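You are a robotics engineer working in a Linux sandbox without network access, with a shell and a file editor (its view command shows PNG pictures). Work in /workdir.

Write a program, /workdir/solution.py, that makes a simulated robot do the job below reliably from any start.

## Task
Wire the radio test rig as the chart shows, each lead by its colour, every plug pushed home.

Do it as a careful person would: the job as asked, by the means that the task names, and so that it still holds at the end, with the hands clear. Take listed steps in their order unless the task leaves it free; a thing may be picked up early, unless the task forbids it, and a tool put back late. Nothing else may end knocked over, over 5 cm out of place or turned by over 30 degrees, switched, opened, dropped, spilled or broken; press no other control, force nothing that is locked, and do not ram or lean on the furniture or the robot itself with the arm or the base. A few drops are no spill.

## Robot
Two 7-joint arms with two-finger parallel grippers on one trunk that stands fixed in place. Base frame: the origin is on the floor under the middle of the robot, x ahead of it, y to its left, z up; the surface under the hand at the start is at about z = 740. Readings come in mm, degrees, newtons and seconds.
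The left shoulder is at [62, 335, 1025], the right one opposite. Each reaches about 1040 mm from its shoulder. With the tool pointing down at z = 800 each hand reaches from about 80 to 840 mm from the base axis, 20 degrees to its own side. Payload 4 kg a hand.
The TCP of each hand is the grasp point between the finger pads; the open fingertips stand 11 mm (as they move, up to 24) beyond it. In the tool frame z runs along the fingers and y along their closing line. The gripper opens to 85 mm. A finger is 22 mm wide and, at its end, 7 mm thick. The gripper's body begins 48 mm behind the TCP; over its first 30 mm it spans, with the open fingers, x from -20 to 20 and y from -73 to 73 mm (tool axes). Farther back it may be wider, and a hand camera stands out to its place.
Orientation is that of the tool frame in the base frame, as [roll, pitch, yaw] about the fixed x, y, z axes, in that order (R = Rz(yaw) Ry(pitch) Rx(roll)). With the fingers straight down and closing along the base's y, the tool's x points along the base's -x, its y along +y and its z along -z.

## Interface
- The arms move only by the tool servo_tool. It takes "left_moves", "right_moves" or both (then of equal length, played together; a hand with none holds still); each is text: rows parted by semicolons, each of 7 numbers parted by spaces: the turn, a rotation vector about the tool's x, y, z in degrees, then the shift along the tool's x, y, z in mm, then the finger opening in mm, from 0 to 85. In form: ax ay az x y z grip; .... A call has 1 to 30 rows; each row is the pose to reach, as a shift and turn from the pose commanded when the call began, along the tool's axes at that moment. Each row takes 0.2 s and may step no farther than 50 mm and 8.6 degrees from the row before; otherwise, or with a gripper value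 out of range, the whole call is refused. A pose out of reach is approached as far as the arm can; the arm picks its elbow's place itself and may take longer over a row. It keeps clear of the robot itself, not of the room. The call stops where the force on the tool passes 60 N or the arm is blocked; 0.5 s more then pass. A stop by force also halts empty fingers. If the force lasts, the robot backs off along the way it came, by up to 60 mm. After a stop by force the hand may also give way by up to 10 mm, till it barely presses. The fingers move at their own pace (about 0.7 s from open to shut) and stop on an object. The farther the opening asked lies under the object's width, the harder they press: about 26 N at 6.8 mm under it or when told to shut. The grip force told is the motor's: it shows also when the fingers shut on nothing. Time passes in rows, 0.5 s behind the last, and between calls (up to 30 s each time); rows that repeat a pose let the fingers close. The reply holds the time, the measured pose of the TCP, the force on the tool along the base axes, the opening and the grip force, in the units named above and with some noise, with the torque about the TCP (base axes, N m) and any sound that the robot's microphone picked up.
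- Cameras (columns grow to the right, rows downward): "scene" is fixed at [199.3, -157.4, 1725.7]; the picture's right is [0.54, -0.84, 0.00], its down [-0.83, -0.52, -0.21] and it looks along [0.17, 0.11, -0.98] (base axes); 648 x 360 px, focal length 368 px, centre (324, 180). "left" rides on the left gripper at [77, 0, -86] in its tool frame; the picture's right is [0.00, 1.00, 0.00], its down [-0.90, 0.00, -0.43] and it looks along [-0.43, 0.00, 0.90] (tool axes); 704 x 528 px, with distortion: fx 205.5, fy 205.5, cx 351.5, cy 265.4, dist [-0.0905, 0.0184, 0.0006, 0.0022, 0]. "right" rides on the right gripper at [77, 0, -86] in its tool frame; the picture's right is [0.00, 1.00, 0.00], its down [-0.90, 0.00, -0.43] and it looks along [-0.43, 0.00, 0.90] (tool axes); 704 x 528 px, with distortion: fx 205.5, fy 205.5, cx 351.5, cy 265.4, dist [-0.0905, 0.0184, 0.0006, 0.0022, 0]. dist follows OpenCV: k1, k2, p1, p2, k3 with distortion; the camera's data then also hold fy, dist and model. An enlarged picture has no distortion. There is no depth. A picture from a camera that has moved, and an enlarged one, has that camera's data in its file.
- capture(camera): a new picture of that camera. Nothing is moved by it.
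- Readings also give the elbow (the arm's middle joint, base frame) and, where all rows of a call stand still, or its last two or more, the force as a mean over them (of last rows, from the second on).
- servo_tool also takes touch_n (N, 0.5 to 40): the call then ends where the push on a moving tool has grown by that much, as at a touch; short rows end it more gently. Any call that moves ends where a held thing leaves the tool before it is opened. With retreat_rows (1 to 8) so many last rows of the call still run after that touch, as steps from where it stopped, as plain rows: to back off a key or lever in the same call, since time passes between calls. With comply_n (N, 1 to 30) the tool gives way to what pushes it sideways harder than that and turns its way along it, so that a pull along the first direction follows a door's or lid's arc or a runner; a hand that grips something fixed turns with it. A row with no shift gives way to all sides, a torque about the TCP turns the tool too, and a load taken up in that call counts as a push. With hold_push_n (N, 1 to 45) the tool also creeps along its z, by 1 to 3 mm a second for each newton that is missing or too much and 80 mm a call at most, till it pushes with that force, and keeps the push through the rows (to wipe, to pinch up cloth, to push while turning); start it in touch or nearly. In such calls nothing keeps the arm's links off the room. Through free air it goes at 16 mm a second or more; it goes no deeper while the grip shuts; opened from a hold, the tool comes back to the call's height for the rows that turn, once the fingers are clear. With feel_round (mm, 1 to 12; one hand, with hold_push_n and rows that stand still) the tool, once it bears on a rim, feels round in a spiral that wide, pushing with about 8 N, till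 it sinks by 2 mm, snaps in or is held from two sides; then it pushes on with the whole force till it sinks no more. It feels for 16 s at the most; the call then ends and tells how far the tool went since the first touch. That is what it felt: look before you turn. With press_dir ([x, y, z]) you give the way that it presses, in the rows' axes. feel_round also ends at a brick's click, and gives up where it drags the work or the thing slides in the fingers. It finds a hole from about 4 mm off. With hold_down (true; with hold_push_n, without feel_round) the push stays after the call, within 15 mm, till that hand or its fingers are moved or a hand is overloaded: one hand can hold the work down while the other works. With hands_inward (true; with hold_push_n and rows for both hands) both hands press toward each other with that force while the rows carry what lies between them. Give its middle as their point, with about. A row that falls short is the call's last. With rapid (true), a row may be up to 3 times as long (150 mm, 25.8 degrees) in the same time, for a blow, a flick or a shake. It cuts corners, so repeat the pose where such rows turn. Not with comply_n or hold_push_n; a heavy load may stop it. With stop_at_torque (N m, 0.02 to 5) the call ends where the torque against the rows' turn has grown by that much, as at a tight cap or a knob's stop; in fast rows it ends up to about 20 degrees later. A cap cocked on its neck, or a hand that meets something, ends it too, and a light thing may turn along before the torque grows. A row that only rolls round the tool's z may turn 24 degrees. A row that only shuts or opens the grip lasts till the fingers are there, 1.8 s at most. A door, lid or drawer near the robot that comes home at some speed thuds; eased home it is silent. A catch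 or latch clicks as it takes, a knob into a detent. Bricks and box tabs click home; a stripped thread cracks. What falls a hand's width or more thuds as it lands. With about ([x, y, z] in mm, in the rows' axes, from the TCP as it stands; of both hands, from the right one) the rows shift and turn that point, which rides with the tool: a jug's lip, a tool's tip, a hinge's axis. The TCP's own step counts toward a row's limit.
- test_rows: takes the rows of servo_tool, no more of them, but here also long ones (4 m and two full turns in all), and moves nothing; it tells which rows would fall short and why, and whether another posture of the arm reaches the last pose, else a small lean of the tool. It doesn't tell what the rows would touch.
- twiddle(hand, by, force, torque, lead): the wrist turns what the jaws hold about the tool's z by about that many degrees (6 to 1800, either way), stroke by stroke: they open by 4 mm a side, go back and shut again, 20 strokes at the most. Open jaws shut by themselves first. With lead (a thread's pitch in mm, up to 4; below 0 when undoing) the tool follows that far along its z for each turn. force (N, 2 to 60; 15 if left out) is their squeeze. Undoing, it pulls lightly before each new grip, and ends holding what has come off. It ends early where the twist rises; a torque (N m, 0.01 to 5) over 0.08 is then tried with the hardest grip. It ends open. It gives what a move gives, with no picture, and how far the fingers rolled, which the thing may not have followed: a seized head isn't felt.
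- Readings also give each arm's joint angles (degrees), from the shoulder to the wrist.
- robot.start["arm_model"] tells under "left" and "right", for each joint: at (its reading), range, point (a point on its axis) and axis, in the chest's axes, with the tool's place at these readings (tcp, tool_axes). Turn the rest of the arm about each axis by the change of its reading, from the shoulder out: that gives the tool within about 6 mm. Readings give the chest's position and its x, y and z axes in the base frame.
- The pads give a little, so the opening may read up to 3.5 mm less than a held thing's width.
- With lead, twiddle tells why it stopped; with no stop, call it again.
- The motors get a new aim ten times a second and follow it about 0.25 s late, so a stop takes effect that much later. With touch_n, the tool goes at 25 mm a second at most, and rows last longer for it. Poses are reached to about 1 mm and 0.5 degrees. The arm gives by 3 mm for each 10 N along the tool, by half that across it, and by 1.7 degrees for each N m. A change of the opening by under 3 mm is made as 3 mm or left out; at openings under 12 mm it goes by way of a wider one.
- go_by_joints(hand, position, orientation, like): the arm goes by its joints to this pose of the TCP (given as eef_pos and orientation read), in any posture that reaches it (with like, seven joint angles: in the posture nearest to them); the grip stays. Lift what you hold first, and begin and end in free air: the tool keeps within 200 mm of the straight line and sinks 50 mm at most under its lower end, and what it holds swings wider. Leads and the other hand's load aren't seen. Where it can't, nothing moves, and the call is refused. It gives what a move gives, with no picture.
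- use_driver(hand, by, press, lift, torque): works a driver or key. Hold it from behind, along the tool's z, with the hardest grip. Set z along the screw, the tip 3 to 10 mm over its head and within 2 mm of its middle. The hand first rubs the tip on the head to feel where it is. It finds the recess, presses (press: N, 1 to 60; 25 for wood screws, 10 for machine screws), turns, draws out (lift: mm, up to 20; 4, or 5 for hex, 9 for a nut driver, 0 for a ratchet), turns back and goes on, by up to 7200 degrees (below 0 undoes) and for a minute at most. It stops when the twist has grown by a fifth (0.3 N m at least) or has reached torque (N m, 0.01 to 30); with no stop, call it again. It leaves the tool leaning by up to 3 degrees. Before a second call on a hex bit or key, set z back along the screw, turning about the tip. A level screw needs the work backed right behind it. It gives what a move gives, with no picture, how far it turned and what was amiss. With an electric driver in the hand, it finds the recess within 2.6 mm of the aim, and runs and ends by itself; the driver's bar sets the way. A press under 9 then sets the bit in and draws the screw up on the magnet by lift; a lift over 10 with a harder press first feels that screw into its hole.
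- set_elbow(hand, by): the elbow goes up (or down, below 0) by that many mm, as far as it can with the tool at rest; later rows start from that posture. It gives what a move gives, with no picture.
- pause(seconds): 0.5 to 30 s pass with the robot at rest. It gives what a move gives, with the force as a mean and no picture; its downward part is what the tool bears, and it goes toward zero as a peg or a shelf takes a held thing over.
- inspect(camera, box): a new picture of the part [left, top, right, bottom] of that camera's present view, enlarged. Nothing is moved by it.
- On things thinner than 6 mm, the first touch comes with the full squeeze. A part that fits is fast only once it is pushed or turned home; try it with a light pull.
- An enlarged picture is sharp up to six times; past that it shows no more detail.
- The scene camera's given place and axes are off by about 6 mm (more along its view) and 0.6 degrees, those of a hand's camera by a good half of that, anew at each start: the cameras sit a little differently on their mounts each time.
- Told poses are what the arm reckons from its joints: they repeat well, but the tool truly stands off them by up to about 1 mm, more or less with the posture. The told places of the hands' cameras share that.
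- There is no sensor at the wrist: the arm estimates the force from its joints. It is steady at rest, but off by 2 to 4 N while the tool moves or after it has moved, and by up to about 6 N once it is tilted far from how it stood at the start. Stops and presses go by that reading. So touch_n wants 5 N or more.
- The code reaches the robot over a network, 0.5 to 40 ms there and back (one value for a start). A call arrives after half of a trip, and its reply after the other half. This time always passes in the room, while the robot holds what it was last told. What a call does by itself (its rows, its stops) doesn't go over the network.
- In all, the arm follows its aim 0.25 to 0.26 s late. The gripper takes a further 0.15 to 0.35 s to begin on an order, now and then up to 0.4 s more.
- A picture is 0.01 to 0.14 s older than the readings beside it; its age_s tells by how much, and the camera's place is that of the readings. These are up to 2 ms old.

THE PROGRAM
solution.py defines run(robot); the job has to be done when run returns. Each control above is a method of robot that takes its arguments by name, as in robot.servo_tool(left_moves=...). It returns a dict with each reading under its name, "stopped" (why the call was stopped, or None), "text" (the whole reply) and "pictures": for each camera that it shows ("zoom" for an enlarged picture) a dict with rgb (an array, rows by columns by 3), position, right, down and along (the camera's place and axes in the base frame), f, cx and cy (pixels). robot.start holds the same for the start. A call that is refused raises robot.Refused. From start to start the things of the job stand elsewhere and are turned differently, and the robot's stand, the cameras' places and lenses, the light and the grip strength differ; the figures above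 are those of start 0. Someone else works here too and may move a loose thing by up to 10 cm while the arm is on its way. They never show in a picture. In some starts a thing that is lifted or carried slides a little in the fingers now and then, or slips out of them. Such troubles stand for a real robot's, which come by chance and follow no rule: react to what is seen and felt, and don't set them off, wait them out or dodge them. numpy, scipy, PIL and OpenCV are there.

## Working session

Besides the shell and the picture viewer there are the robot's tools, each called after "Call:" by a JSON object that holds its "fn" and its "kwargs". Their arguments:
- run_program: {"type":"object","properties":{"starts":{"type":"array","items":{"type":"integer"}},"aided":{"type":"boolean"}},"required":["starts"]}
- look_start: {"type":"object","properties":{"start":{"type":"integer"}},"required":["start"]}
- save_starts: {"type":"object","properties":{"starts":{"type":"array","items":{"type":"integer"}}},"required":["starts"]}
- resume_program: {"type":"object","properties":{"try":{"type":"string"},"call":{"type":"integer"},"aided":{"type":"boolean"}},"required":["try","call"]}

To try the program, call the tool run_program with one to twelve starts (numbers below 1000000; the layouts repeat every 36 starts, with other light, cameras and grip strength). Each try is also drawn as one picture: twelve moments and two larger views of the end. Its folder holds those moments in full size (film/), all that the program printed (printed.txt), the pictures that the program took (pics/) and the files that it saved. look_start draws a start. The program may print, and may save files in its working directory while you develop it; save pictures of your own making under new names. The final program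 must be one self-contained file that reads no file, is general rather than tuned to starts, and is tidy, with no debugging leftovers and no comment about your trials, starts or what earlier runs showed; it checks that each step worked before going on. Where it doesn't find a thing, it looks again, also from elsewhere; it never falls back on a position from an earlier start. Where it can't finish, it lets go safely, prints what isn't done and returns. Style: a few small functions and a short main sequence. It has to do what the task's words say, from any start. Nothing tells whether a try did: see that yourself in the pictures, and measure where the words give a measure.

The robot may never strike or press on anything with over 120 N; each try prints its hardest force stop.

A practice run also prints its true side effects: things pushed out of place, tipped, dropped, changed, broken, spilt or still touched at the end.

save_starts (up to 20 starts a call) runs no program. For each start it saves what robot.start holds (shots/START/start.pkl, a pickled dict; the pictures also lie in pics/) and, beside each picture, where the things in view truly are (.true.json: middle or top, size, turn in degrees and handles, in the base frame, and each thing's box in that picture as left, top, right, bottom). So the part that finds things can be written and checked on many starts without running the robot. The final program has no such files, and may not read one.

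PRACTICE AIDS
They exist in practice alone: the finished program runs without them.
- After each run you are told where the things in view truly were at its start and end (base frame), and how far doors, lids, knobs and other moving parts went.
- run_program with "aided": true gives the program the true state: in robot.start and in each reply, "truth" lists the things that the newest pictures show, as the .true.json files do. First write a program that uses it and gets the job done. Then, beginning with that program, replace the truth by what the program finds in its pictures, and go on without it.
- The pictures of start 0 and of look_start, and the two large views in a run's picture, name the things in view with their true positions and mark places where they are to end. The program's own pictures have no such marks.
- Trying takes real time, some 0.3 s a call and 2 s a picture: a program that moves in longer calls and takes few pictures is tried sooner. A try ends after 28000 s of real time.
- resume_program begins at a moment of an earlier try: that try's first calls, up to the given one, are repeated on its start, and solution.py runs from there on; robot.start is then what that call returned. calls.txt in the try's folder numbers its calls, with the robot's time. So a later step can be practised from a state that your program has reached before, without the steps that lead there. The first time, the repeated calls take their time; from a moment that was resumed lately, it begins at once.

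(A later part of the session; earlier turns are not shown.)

View /workdir/v/a.png

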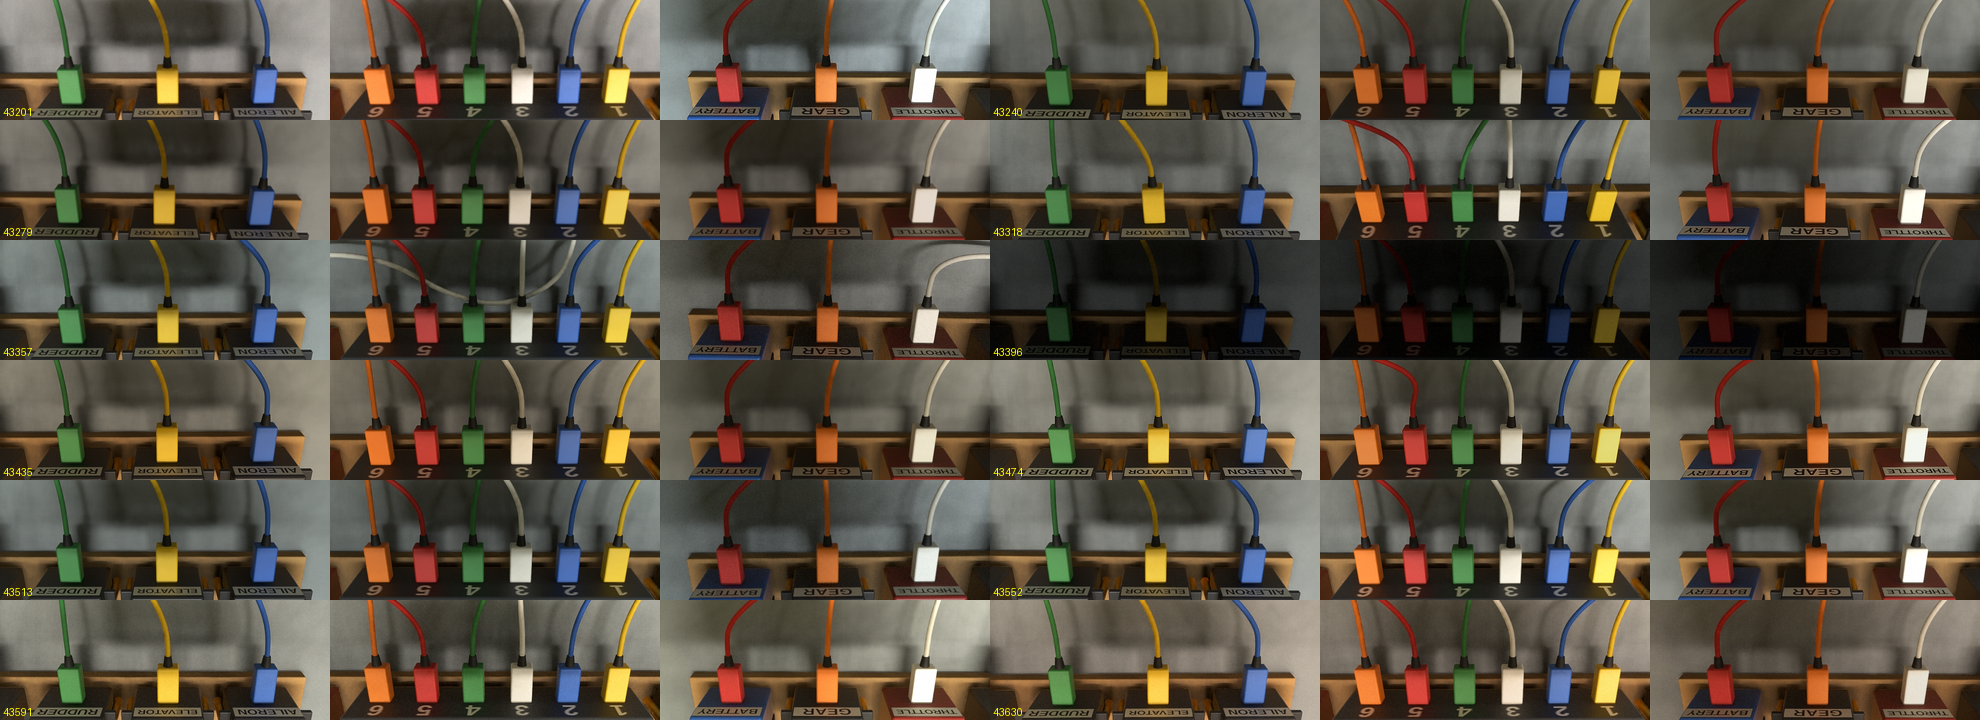

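View /workdir/runs/036_start43318/film.png

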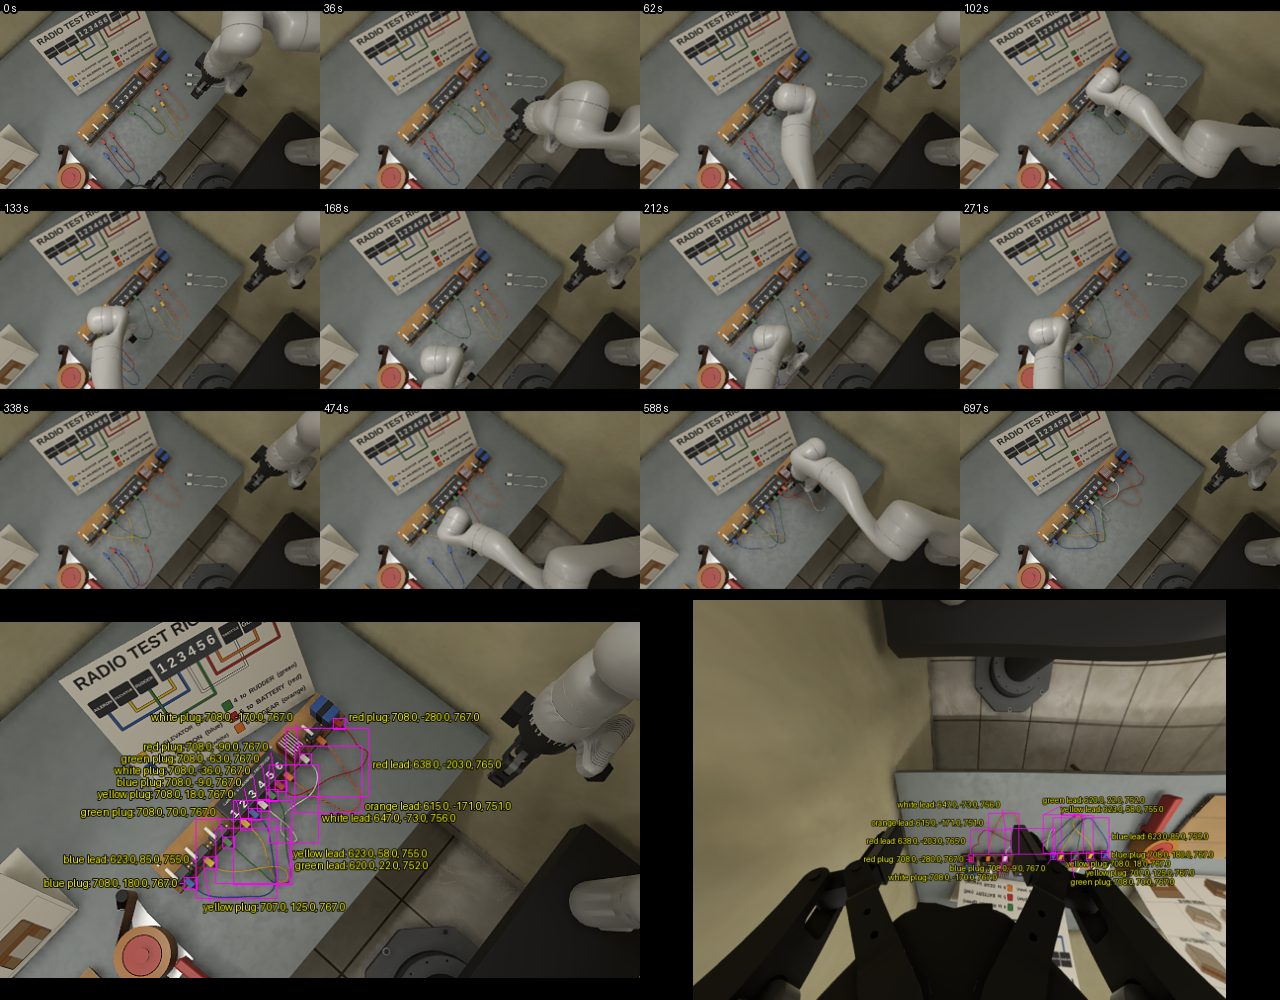

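Call:
{"fn": "run_program", "kwargs": {"starts": [46802,46841,46880,46919,46958,46997,47036,47075,47114,47153,47192,47231]}}

```text
start 46802: the program ran to its end; ended at 490 s after 361 calls; force stops 0; side effects: none; picture: runs/037_start46802/film.png
truly, at the start (base frame, mm): yellow lead middle [473.0, -178.0, 742.0]; yellow plug middle [573.0, -161.0, 744.0], turned -98.0 degrees; yellow plug middle [567.0, -203.0, 744.0], turned -98.0 degrees; blue lead middle [466.0, 121.0, 742.0]; blue plug middle [565.0, 102.0, 744.0], turned -113.0 degrees; blue plug middle [548.0, 63.0, 744.0], turned -113.0 degrees; white lead middle [433.0, -377.0, 742.0]; white plug middle [533.0, -379.0, 744.0], turned -103.0 degrees; white plug middle [524.0, -420.0, 744.0], turned -103.0 degrees; green lead middle [413.0, -131.0, 742.0]; green plug middle [511.0, -107.0, 744.0], turned -88.0 degrees; green plug middle [512.0, -149.0, 744.0], turned -88.0 degrees; red lead middle [438.0, 18.0, 742.0]; red plug middle [538.0, 15.0, 744.0], turned -104.0 degrees; red plug middle [528.0, -26.0, 744.0], turned -104.0 degrees; orange lead middle [473.0, -280.0, 742.0]
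truly, at the end (base frame, mm): yellow lead middle [524.0, -28.0, 752.0]; yellow plug middle [608.0, -82.0, 767.0], turned -90.0 degrees; yellow plug middle [608.0, 25.0, 767.0], turned -90.0 degrees; blue lead middle [523.0, -14.0, 755.0]; blue plug middle [608.0, 80.0, 767.0], turned -90.0 degrees; blue plug middle [608.0, -109.0, 767.0], turned -90.0 degrees; white lead middle [527.0, -203.0, 755.0]; white plug middle [608.0, -270.0, 767.0], turned -90.0 degrees; white plug middle [608.0, -136.0, 767.0], turned -90.0 degrees; green lead middle [516.0, -97.0, 752.0]; green plug middle [608.0, -30.0, 767.0], turned -90.0 degrees; green plug middle [608.0, -163.0, 767.0], turned -90.0 degrees; red lead middle [537.0, -285.0, 759.0]; red plug middle [608.0, -380.0, 767.0], turned -90.0 degrees; red plug middle [608.0, -190.0, 767.0], turned -90.0 degrees; orange lead middle [514.0, -270.0, 752.0]
All twelve plugs are home.

start 46841: the program ran to its end; ended at 582 s after 427 calls; force stops 0; side effects: none; picture: runs/037_start46841/film.png
truly, at the start (base frame, mm): yellow lead middle [364.0, -83.0, 742.0]; yellow plug middle [465.0, -80.0, 744.0], turned -100.0 degrees; yellow plug middle [456.0, -121.0, 744.0], turned -100.0 degrees; blue lead middle [298.0, 149.0, 742.0]; blue plug middle [384.0, 201.0, 744.0], turned -71.0 degrees; blue plug middle [397.0, 161.0, 744.0], turned -71.0 degrees; white lead middle [314.0, -273.0, 742.0]; white plug middle [413.0, -256.0, 744.0], turned -92.0 degrees; white plug middle [411.0, -298.0, 744.0], turned -92.0 degrees; green lead middle [349.0, -38.0, 743.0]; green plug middle [432.0, 19.0, 744.0], turned -67.0 degrees; green plug middle [446.0, -20.0, 744.0], turned -68.0 degrees; red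 lead middle [343.0, 60.0, 742.0]; red plug middle [430.0, 110.0, 744.0], turned -72.0 degrees; red plug middle [443.0, 70.0, 744.0], turned -72.0 degrees; orange lead middle [395.0, -186.0, 742.0]
truly, at the end (base frame, mm): yellow lead middle [423.0, 70.0, 754.0]; yellow plug middle [508.0, 18.0, 767.0], turned -90.0 degrees; yellow plug middle [508.0, 125.0, 767.0], turned -90.0 degrees; blue lead middle [435.0, 86.0, 759.0]; blue plug middle [508.0, -9.0, 767.0], turned -90.0 degrees; blue plug middle [508.0, 180.0, 767.0], turned -90.0 degrees; white lead middle [426.0, -103.0, 755.0]; white plug middle [508.0, -170.0, 767.0], turned -90.0 degrees; white plug middle [508.0, -36.0, 767.0], turned -90.0 degrees; green lead middle [416.0, 3.0, 751.0]; green plug middle [508.0, 70.0, 767.0], turned -90.0 degrees; green plug middle [508.0, -63.0, 767.0], turned -90.0 degrees; red lead middle [438.0, -185.0, 760.0]; red plug middle [508.0, -280.0, 767.0], turned -90.0 degrees; red plug middle [508.0, -90.0, 767.0], turned -90.0 degrees; orange lead middle [414.0, -170.0, 752.0]
All twelve plugs are home.

start 46880: the program ran to its end; ended at 754 s after 581 calls; force stops 0; side effects: none; picture: runs/037_start46880/film.png
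truly, at the start (base frame, mm): yellow lead middle [406.0, -76.0, 743.0]; yellow plug middle [506.0, -77.0, 744.0], turned -102.0 degrees; yellow plug middle [497.0, -118.0, 744.0], turned -102.0 degrees; blue lead middle [447.0, 136.0, 742.0]; blue plug middle [527.0, 196.0, 744.0], turned -65.0 degrees; blue plug middle [545.0, 158.0, 744.0], turned -65.0 degrees; white lead middle [403.0, -292.0, 742.0]; white plug middle [480.0, -228.0, 744.0], turned -62.0 degrees; white plug middle [500.0, -265.0, 744.0], turned -62.0 degrees; green lead middle [403.0, -4.0, 742.0]; green plug middle [503.0, -3.0, 745.0], turned -101.0 degrees; green plug middle [495.0, -43.0, 744.0], turned -102.0 degrees; red lead middle [487.0, 0.0, 742.0]; red plug middle [587.0, 8.0, 744.0], turned -98.0 degrees; red plug middle [582.0, -34.0, 744.0], turned -98.0 degrees; orange lead middle [475.0, -71.0, 742.0]
truly, at the end (base frame, mm): yellow lead middle [532.0, 86.0, 754.0]; yellow plug middle [608.0, 17.0, 767.0], turned -90.0 degrees; yellow plug middle [608.0, 125.0, 767.0], turned -90.0 degrees; blue lead middle [538.0, 85.0, 755.0]; blue plug middle [608.0, -10.0, 767.0], turned -90.0 degrees; blue plug middle [608.0, 180.0, 767.0], turned -90.0 degrees; white lead middle [527.0, -103.0, 753.0]; white plug middle [608.0, -170.0, 767.0], turned -90.0 degrees; white plug middle [608.0, -36.0, 767.0], turned -90.0 degrees; green lead middle [527.0, 5.0, 754.0]; green plug middle [608.0, -63.0, 767.0], turned -90.0 degrees; green plug middle [608.0, 70.0, 767.0], turned -90.0 degrees; red lead middle [536.0, -187.0, 761.0]; red plug middle [608.0, -280.0, 767.0], turned -90.0 degrees; red plug middle [608.0, -90.0, 767.0], turned -90.0 degrees; orange lead middle [524.0, -170.0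, 752.0]
All twelve plugs are home.

start 46919: the program ran to its end; ended at 1028 s after 758 calls; force stops 0; side effects: none; picture: runs/037_start46919/film.png
truly, at the start (base frame, mm): yellow lead middle [254.0, -99.0, 742.0]; yellow plug middle [349.0, -66.0, 744.0], turned -83.0 degrees; yellow plug middle [354.0, -108.0, 745.0], turned -83.0 degrees; blue lead middle [241.0, 139.0, 742.0]; blue plug middle [338.0, 163.0, 744.0], turned -88.0 degrees; blue plug middle [339.0, 121.0, 744.0], turned -88.0 degrees; white lead middle [234.0, -226.0, 742.0]; white plug middle [334.0, -226.0, 744.0], turned -102.0 degrees; white plug middle [326.0, -267.0, 744.0], turned -102.0 degrees; green lead middle [329.0, 12.0, 742.0]; green plug middle [429.0, 20.0, 744.0], turned -97.0 degrees; green plug middle [424.0, -22.0, 744.0], turned -97.0 degrees; red lead middle [309.0, 117.0, 742.0]; red plug middle [409.0, 111.0, 744.0], turned -106.0 degrees; red plug middle [398.0, 70.0, 744.0], turned -106.0 degrees; orange lead middle [303.0, -140.0, 742.0]
truly, at the end (base frame, mm): yellow lead middle [374.0, 68.0, 752.0]; yellow plug middle [458.0, 17.0, 767.0], turned -90.0 degrees; yellow plug middle [458.0, 125.0, 767.0], turned -90.0 degrees; blue lead middle [376.0, 73.0, 757.0]; blue plug middle [458.0, 180.0, 767.0], turned -89.0 degrees; blue plug middle [458.0, -9.0, 767.0], turned -90.0 degrees; white lead middle [377.0, -103.0, 753.0]; white plug middle [458.0, -170.0, 767.0], turned -90.0 degrees; white plug middle [458.0, -36.0, 767.0], turned -90.0 degrees; green lead middle [367.0, 11.0, 754.0]; green plug middle [458.0, 70.0, 767.0], turned -90.0 degrees; green plug middle [458.0, -63.0, 767.0], turned -90.0 degrees; red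 lead middle [382.0, -189.0, 764.0]; red plug middle [458.0, -280.0, 767.0], turned -90.0 degrees; red plug middle [458.0, -91.0, 767.0], turned -89.0 degrees; orange lead middle [416.0, -131.0, 758.0]
All twelve plugs are home.

start 46958: the program ran to its end; ended at 787 s after 577 calls; force stops 0; side effects: none; picture: runs/037_start46958/film.png
truly, at the start (base frame, mm): yellow lead middle [518.0, -59.0, 742.0]; yellow plug middle [616.0, -77.0, 744.0], turned -112.0 degrees; yellow plug middle [601.0, -116.0, 744.0], turned -112.0 degrees; blue lead middle [463.0, 183.0, 742.0]; blue plug middle [562.0, 169.0, 744.0], turned -110.0 degrees; blue plug middle [548.0, 130.0, 744.0], turned -110.0 degrees; white lead middle [580.0, -270.0, 742.0]; white plug middle [679.0, -283.0, 744.0], turned -109.0 degrees; white plug middle [665.0, -322.0, 744.0], turned -109.0 degrees; green lead middle [587.0, -54.0, 743.0]; green plug middle [666.0, -43.0, 744.0], turned -63.0 degrees; green plug middle [685.0, -80.0, 744.0], turned -63.0 degrees; red lead middle [490.0, 71.0, 742.0]; red plug middle [590.0, 86.0, 744.0], turned -94.0 degrees; red plug middle [587.0, 44.0, 744.0], turned -94.0 degrees; orange lead middle [593.0, -195.0, 742.0]
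truly, at the end (base frame, mm): yellow lead middle [624.0, 70.0, 755.0]; yellow plug middle [708.0, 18.0, 767.0], turned -90.0 degrees; yellow plug middle [708.0, 125.0, 767.0], turned -90.0 degrees; blue lead middle [623.0, 86.0, 753.0]; blue plug middle [708.0, 180.0, 767.0], turned -90.0 degrees; blue plug middle [708.0, -9.0, 767.0], turned -90.0 degrees; white lead middle [629.0, -101.0, 755.0]; white plug middle [708.0, -170.0, 767.0], turned -90.0 degrees; white plug middle [708.0, -36.0, 767.0], turned -90.0 degrees; green lead middle [629.0, 33.0, 752.0]; green plug middle [708.0, 70.0, 767.0], turned -90.0 degrees; green plug middle [708.0, -63.0, 767.0], turned -92.0 degrees; red lead middle [639.0, -185.0, 758.0]; red plug middle [708.0, -280.0, 767.0], turned -90.0 degrees; red plug middle [708.0, -90.0, 767.0], turned -90.0 degrees; orange lead middle [615.0, -179.0, 751.0]
All twelve plugs are home.

start 46997: the program ran to its end; ended at 597 s after 453 calls; force stops 0; side effects: none; picture: runs/037_start46997/film.png
truly, at the start (base frame, mm): yellow lead middle [326.0, -225.0, 743.0]; yellow plug middle [406.0, -162.0, 744.0], turned -63.0 degrees; yellow plug middle [422.0, -200.0, 744.0], turned -64.0 degrees; blue lead middle [375.0, 84.0, 742.0]; blue plug middle [473.0, 107.0, 744.0], turned -89.0 degrees; blue plug middle [474.0, 65.0, 744.0], turned -89.0 degrees; white lead middle [365.0, -423.0, 742.0]; white plug middle [438.0, -354.0, 744.0], turned -58.0 degrees; white plug middle [460.0, -390.0, 744.0], turned -58.0 degrees; green lead middle [340.0, -101.0, 742.0]; green plug middle [425.0, -76.0, 744.0], turned -96.0 degrees; green plug middle [449.0, -121.0, 744.0], turned -88.0 degrees; red lead middle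 [282.0, -55.0, 742.0]; red plug middle [384.0, -63.0, 744.0], turned -106.0 degrees; red plug middle [366.0, -107.0, 744.0], turned -104.0 degrees; orange lead middle [390.0, -221.0, 742.0]
truly, at the end (base frame, mm): yellow lead middle [431.0, -15.0, 755.0]; yellow plug middle [508.0, -82.0, 767.0], turned -90.0 degrees; yellow plug middle [508.0, 25.0, 767.0], turned -90.0 degrees; blue lead middle [438.0, -15.0, 755.0]; blue plug middle [508.0, -110.0, 767.0], turned -90.0 degrees; blue plug middle [508.0, 80.0, 767.0], turned -90.0 degrees; white lead middle [427.0, -204.0, 755.0]; white plug middle [508.0, -270.0, 767.0], turned -90.0 degrees; white plug middle [508.0, -136.0, 767.0], turned -90.0 degrees; green lead middle [416.0, -98.0, 753.0]; green plug middle [508.0, -30.0, 767.0], turned -90.0 degrees; green plug middle [508.0, -163.0, 767.0], turned -89.0 degrees; red lead middle [437.0, -285.0, 760.0]; red plug middle [508.0, -380.0, 767.0], turned -90.0 degrees; red plug middle [508.0, -190.0, 767.0], turned -90.0 degrees; orange lead middle [424.0, -270.0, 751.0]
All twelve plugs are home.

start 47036: the program ran to its end; ended at 589 s after 427 calls; force stops 0; side effects: none; picture: runs/037_start47036/film.png
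truly, at the start (base frame, mm): yellow lead middle [446.0, -186.0, 742.0]; yellow plug middle [528.0, -129.0, 744.0], turned -68.0 degrees; yellow plug middle [544.0, -168.0, 744.0], turned -68.0 degrees; blue lead middle [462.0, 155.0, 742.0]; blue plug middle [561.0, 172.0, 744.0], turned -93.0 degrees; blue plug middle [559.0, 130.0, 744.0], turned -93.0 degrees; white lead middle [427.0, -346.0, 742.0]; white plug middle [522.0, -315.0, 744.0], turned -84.0 degrees; white plug middle [527.0, -356.0, 744.0], turned -84.0 degrees; green lead middle [493.0, -82.0, 742.0]; green plug middle [593.0, -91.0, 744.0], turned -107.0 degrees; green plug middle [580.0, -131.0, 744.0], turned -107.0 degrees; red lead middle [474.0, 5.0, 742.0]; red plug middle [556.0, 62.0, 744.0], turned -67.0 degrees; red plug middle [572.0, 23.0, 744.0], turned -67.0 degrees; orange lead middle [484.0, -300.0, 742.0]
truly, at the end (base frame, mm): yellow lead middle [523.0, 20.0, 756.0]; yellow plug middle [608.0, -32.0, 767.0], turned -90.0 degrees; yellow plug middle [608.0, 75.0, 767.0], turned -90.0 degrees; blue lead middle [539.0, 35.0, 755.0]; blue plug middle [608.0, -59.0, 767.0], turned -90.0 degrees; blue plug middle [608.0, 130.0, 767.0], turned -90.0 degrees; white lead middle [528.0, -153.0, 756.0]; white plug middle [608.0, -220.0, 767.0], turned -90.0 degrees; white plug middle [608.0, -86.0, 767.0], turned -90.0 degrees; green lead middle [516.0, -46.0, 751.0]; green plug middle [608.0, 20.0, 767.0], turned -90.0 degrees; green plug middle [608.0, -113.0, 767.0], turned -90.0 degrees; red lead middle [537.0, -235.0, 758.0]; red plug middle [608.0, -330.0, 767.0], turned -90.0 degrees; red plug middle [608.0, -140.0, 767.0], turned -90.0 degrees; orange lead middle [528.0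, -217.0, 752.0]
All twelve plugs are home.

start 47075: the program ran to its end; ended at 513 s after 382 calls; force stops 0; side effects: none; picture: runs/037_start47075/film.png
truly, at the start (base frame, mm): yellow lead middle [349.0, -95.0, 742.0]; yellow plug middle [442.0, -57.0, 744.0], turned -80.0 degrees; yellow plug middle [449.0, -98.0, 744.0], turned -80.0 degrees; blue lead middle [437.0, 90.0, 742.0]; blue plug middle [531.0, 122.0, 744.0], turned -80.0 degrees; blue plug middle [538.0, 80.0, 744.0], turned -80.0 degrees; white lead middle [440.0, -358.0, 742.0]; white plug middle [512.0, -289.0, 744.0], turned -58.0 degrees; white plug middle [535.0, -324.0, 744.0], turned -58.0 degrees; green lead middle [413.0, -39.0, 742.0]; green plug middle [513.0, -33.0, 744.0], turned -101.0 degrees; green plug middle [505.0, -75.0, 744.0], turned -101.0 degrees; red lead middle [360.0, 18.0, 742.0]; red plug middle [450.0, 62.0, 744.0], turned -76.0 degrees; red plug middle [460.0, 21.0, 744.0], turned -76.0 degrees; orange lead middle [360.0, -241.0, 742.0]
truly, at the end (base frame, mm): yellow lead middle [474.0, 20.0, 755.0]; yellow plug middle [558.0, -32.0, 767.0], turned -90.0 degrees; yellow plug middle [558.0, 75.0, 767.0], turned -90.0 degrees; blue lead middle [473.0, 38.0, 753.0]; blue plug middle [558.0, 130.0, 767.0], turned -90.0 degrees; blue plug middle [558.0, -59.0, 767.0], turned -90.0 degrees; white lead middle [477.0, -154.0, 755.0]; white plug middle [558.0, -220.0, 767.0], turned -90.0 degrees; white plug middle [558.0, -86.0, 767.0], turned -90.0 degrees; green lead middle [466.0, -46.0, 751.0]; green plug middle [558.0, 20.0, 767.0], turned -90.0 degrees; green plug middle [558.0, -114.0, 767.0], turned -90.0 degrees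; red lead middle [486.0, -235.0, 760.0]; red plug middle [558.0, -330.0, 767.0], turned -90.0 degrees; red plug middle [558.0, -140.0, 767.0], turned -90.0 degrees; orange lead middle [464.0, -222.0, 753.0]
All twelve plugs are home.

start 47114: the program ran to its end; ended at 1349 s after 1059 calls; force stops 0; side effects: none; picture: runs/037_start47114/film.png
truly, at the start (base frame, mm): yellow lead middle [380.0, -80.0, 742.0]; yellow plug middle [480.0, -74.0, 744.0], turned -98.0 degrees; yellow plug middle [473.0, -115.0, 744.0], turned -98.0 degrees; blue lead middle [372.0, 154.0, 742.0]; blue plug middle [465.0, 192.0, 744.0], turned -79.0 degrees; blue plug middle [471.0, 151.0, 744.0], turned -80.0 degrees; white lead middle [379.0, -248.0, 742.0]; white plug middle [479.0, -243.0, 744.0], turned -99.0 degrees; white plug middle [472.0, -285.0, 744.0], turned -99.0 degrees; green lead middle [353.0, 55.0, 742.0]; green plug middle [445.0, 13.0, 744.0], turned -126.0 degrees; green plug middle [419.0, -21.0, 744.0], turned -127.0 degrees; red lead middle [320.0, 94.0, 743.0]; red plug middle [416.0, 94.0, 744.0], turned -103.0 degrees; red plug middle [415.0, 53.0, 745.0], turned -106.0 degrees; orange lead middle [333.0, -192.0, 742.0]
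truly, at the end (base frame, mm): yellow lead middle [423.0, 70.0, 753.0]; yellow plug middle [508.0, 18.0, 767.0], turned -90.0 degrees; yellow plug middle [508.0, 125.0, 767.0], turned -90.0 degrees; blue lead middle [423.0, 85.0, 755.0]; blue plug middle [508.0, 180.0, 767.0], turned -90.0 degrees; blue plug middle [508.0, -10.0, 767.0], turned -90.0 degrees; white lead middle [418.0, -104.0, 760.0]; white plug middle [508.0, -36.0, 767.0], turned -90.0 degrees; white plug middle [508.0, -170.0, 767.0], turned -90.0 degrees; green lead middle [416.0, -1.0, 754.0]; green plug middle [508.0, 70.0, 767.0], turned -90.0 degrees; green plug middle [508.0, -64.0, 767.0], turned -90.0 degrees; red lead middle [439.0, -186.0, 759.0]; red plug middle [508.0, -280.0, 767.0], turned -90.0 degrees; red plug middle [508.0, -90.0, 767.0], turned -90.0 degrees; orange lead middle [414.0, -175.0, 753.0]
All twelve plugs are home.

start 47153: the program ran to its end; ended at 536 s after 396 calls; force stops 0; side effects: none; picture: runs/037_start47153/film.png
truly, at the start (base frame, mm): yellow lead middle [370.0, -98.0, 742.0]; yellow plug middle [466.0, -73.0, 744.0], turned -87.0 degrees; yellow plug middle [469.0, -115.0, 744.0], turned -87.0 degrees; blue lead middle [361.0, 189.0, 742.0]; blue plug middle [459.0, 167.0, 744.0], turned -115.0 degrees; blue plug middle [441.0, 128.0, 744.0], turned -115.0 degrees; white lead middle [443.0, -302.0, 742.0]; white plug middle [535.0, -262.0, 744.0], turned -79.0 degrees; white plug middle [544.0, -303.0, 744.0], turned -79.0 degrees; green lead middle [418.0, -30.0, 742.0]; green plug middle [516.0, -11.0, 744.0], turned -91.0 degrees; green plug middle [515.0, -53.0, 744.0], turned -91.0 degrees; red lead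 middle [437.0, 68.0, 742.0]; red plug middle [536.0, 87.0, 744.0], turned -91.0 degrees; red plug middle [535.0, 45.0, 744.0], turned -91.0 degrees; orange lead middle [343.0, -194.0, 742.0]
truly, at the end (base frame, mm): yellow lead middle [473.0, 70.0, 755.0]; yellow plug middle [558.0, 18.0, 767.0], turned -90.0 degrees; yellow plug middle [558.0, 125.0, 767.0], turned -90.0 degrees; blue lead middle [473.0, 86.0, 753.0]; blue plug middle [558.0, 180.0, 767.0], turned -90.0 degrees; blue plug middle [558.0, -9.0, 767.0], turned -90.0 degrees; white lead middle [476.0, -103.0, 755.0]; white plug middle [558.0, -170.0, 767.0], turned -90.0 degrees; white plug middle [558.0, -36.0, 767.0], turned -90.0 degrees; green lead middle [466.0, 3.0, 751.0]; green plug middle [558.0, 70.0, 767.0], turned -90.0 degrees; green plug middle [558.0, -63.0, 767.0], turned -90.0 degrees; red lead middle [487.0, -184.0, 759.0]; red plug middle [558.0, -280.0, 767.0], turned -90.0 degrees; red plug middle [558.0, -90.0, 767.0], turned -90.0 degrees; orange lead middle [464.0, -172.0, 752.0]
All twelve plugs are home.

start 47192: the program ran to its end; ended at 542 s after 400 calls; force stops 0; side effects: none; picture: runs/037_start47192/film.png
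truly, at the start (base frame, mm): yellow lead middle [323.0, -106.0, 742.0]; yellow plug middle [420.0, -88.0, 744.0], turned -90.0 degrees; yellow plug middle [422.0, -128.0, 744.0], turned -91.0 degrees; blue lead middle [279.0, 107.0, 743.0]; blue plug middle [352.0, 175.0, 744.0], turned -62.0 degrees; blue plug middle [373.0, 141.0, 745.0], turned -63.0 degrees; white lead middle [301.0, -262.0, 742.0]; white plug middle [395.0, -229.0, 744.0], turned -83.0 degrees; white plug middle [401.0, -271.0, 744.0], turned -83.0 degrees; green lead middle [391.0, -92.0, 742.0]; green plug middle [482.0, -53.0, 744.0], turned -80.0 degrees; green plug middle [492.0, -92.0, 744.0], turned -79.0 degrees; red lead middle [328.0, 104.0, 742.0]; red plug middle [428.0, 118.0, 744.0], turned -94.0 degrees; red plug middle [424.0, 76.0, 744.0], turned -93.0 degrees; orange lead middle [386.0, -198.0, 742.0]
truly, at the end (base frame, mm): yellow lead middle [425.0, 71.0, 755.0]; yellow plug middle [508.0, 18.0, 767.0], turned -90.0 degrees; yellow plug middle [508.0, 125.0, 767.0], turned -89.0 degrees; blue lead middle [423.0, 83.0, 753.0]; blue plug middle [508.0, 180.0, 767.0], turned -90.0 degrees; blue plug middle [508.0, -9.0, 767.0], turned -91.0 degrees; white lead middle [427.0, -103.0, 754.0]; white plug middle [508.0, -170.0, 767.0], turned -90.0 degrees; white plug middle [508.0, -36.0, 767.0], turned -90.0 degrees; green lead middle [427.0, 3.0, 754.0]; green plug middle [508.0, -63.0, 767.0], turned -91.0 degrees; green plug middle [508.0, 70.0, 767.0], turned -90.0 degrees; red lead middle [438.0, -184.0, 759.0]; red plug middle [508.0, -280.0, 767.0], turned -90.0 degrees; red plug middle [508.0, -90.0, 767.0], turned -90.0 degrees; orange lead middle [414.0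, -172.0, 752.0]
All twelve plugs are home.

start 47231: the program ran to its end; ended at 514 s after 376 calls; force stops 0; side effects: none; picture: runs/037_start47231/film.png
truly, at the start (base frame, mm): yellow lead middle [363.0, -76.0, 742.0]; yellow plug middle [465.0, -68.0, 744.0], turned -96.0 degrees; yellow plug middle [455.0, -107.0, 744.0], turned -98.0 degrees; blue lead middle [267.0, 167.0, 742.0]; blue plug middle [365.0, 185.0, 744.0], turned -92.0 degrees; blue plug middle [364.0, 143.0, 744.0], turned -92.0 degrees; white lead middle [388.0, -300.0, 742.0]; white plug middle [484.0, -271.0, 744.0], turned -85.0 degrees; white plug middle [487.0, -313.0, 744.0], turned -85.0 degrees; green lead middle [321.0, 23.0, 742.0]; green plug middle [418.0, -2.0, 744.0], turned -116.0 degrees; green plug middle [399.0, -39.0, 744.0], turned -116.0 degrees; red lead middle [304.0, 5.0, 744.0]; red plug middle [370.0, 80.0, 745.0], turned -54.0 degrees; red plug middle [396.0, 46.0, 745.0], turned -54.0 degrees; orange lead middle [324.0, -128.0, 743.0]
truly, at the end (base frame, mm): yellow lead middle [423.0, 71.0, 755.0]; yellow plug middle [508.0, 18.0, 767.0], turned -90.0 degrees; yellow plug middle [508.0, 125.0, 767.0], turned -90.0 degrees; blue lead middle [424.0, 86.0, 753.0]; blue plug middle [508.0, 180.0, 767.0], turned -90.0 degrees; blue plug middle [508.0, -9.0, 767.0], turned -90.0 degrees; white lead middle [427.0, -104.0, 756.0]; white plug middle [508.0, -170.0, 767.0], turned -90.0 degrees; white plug middle [508.0, -36.0, 767.0], turned -90.0 degrees; green lead middle [416.0, 3.0, 752.0]; green plug middle [508.0, 70.0, 767.0], turned -90.0 degrees; green plug middle [508.0, -63.0, 767.0], turned -90.0 degrees; red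 lead middle [437.0, -186.0, 758.0]; red plug middle [508.0, -280.0, 767.0], turned -90.0 degrees; red plug middle [508.0, -91.0, 767.0], turned -88.0 degrees; orange lead middle [414.0, -172.0, 752.0]
All twelve plugs are home.
```

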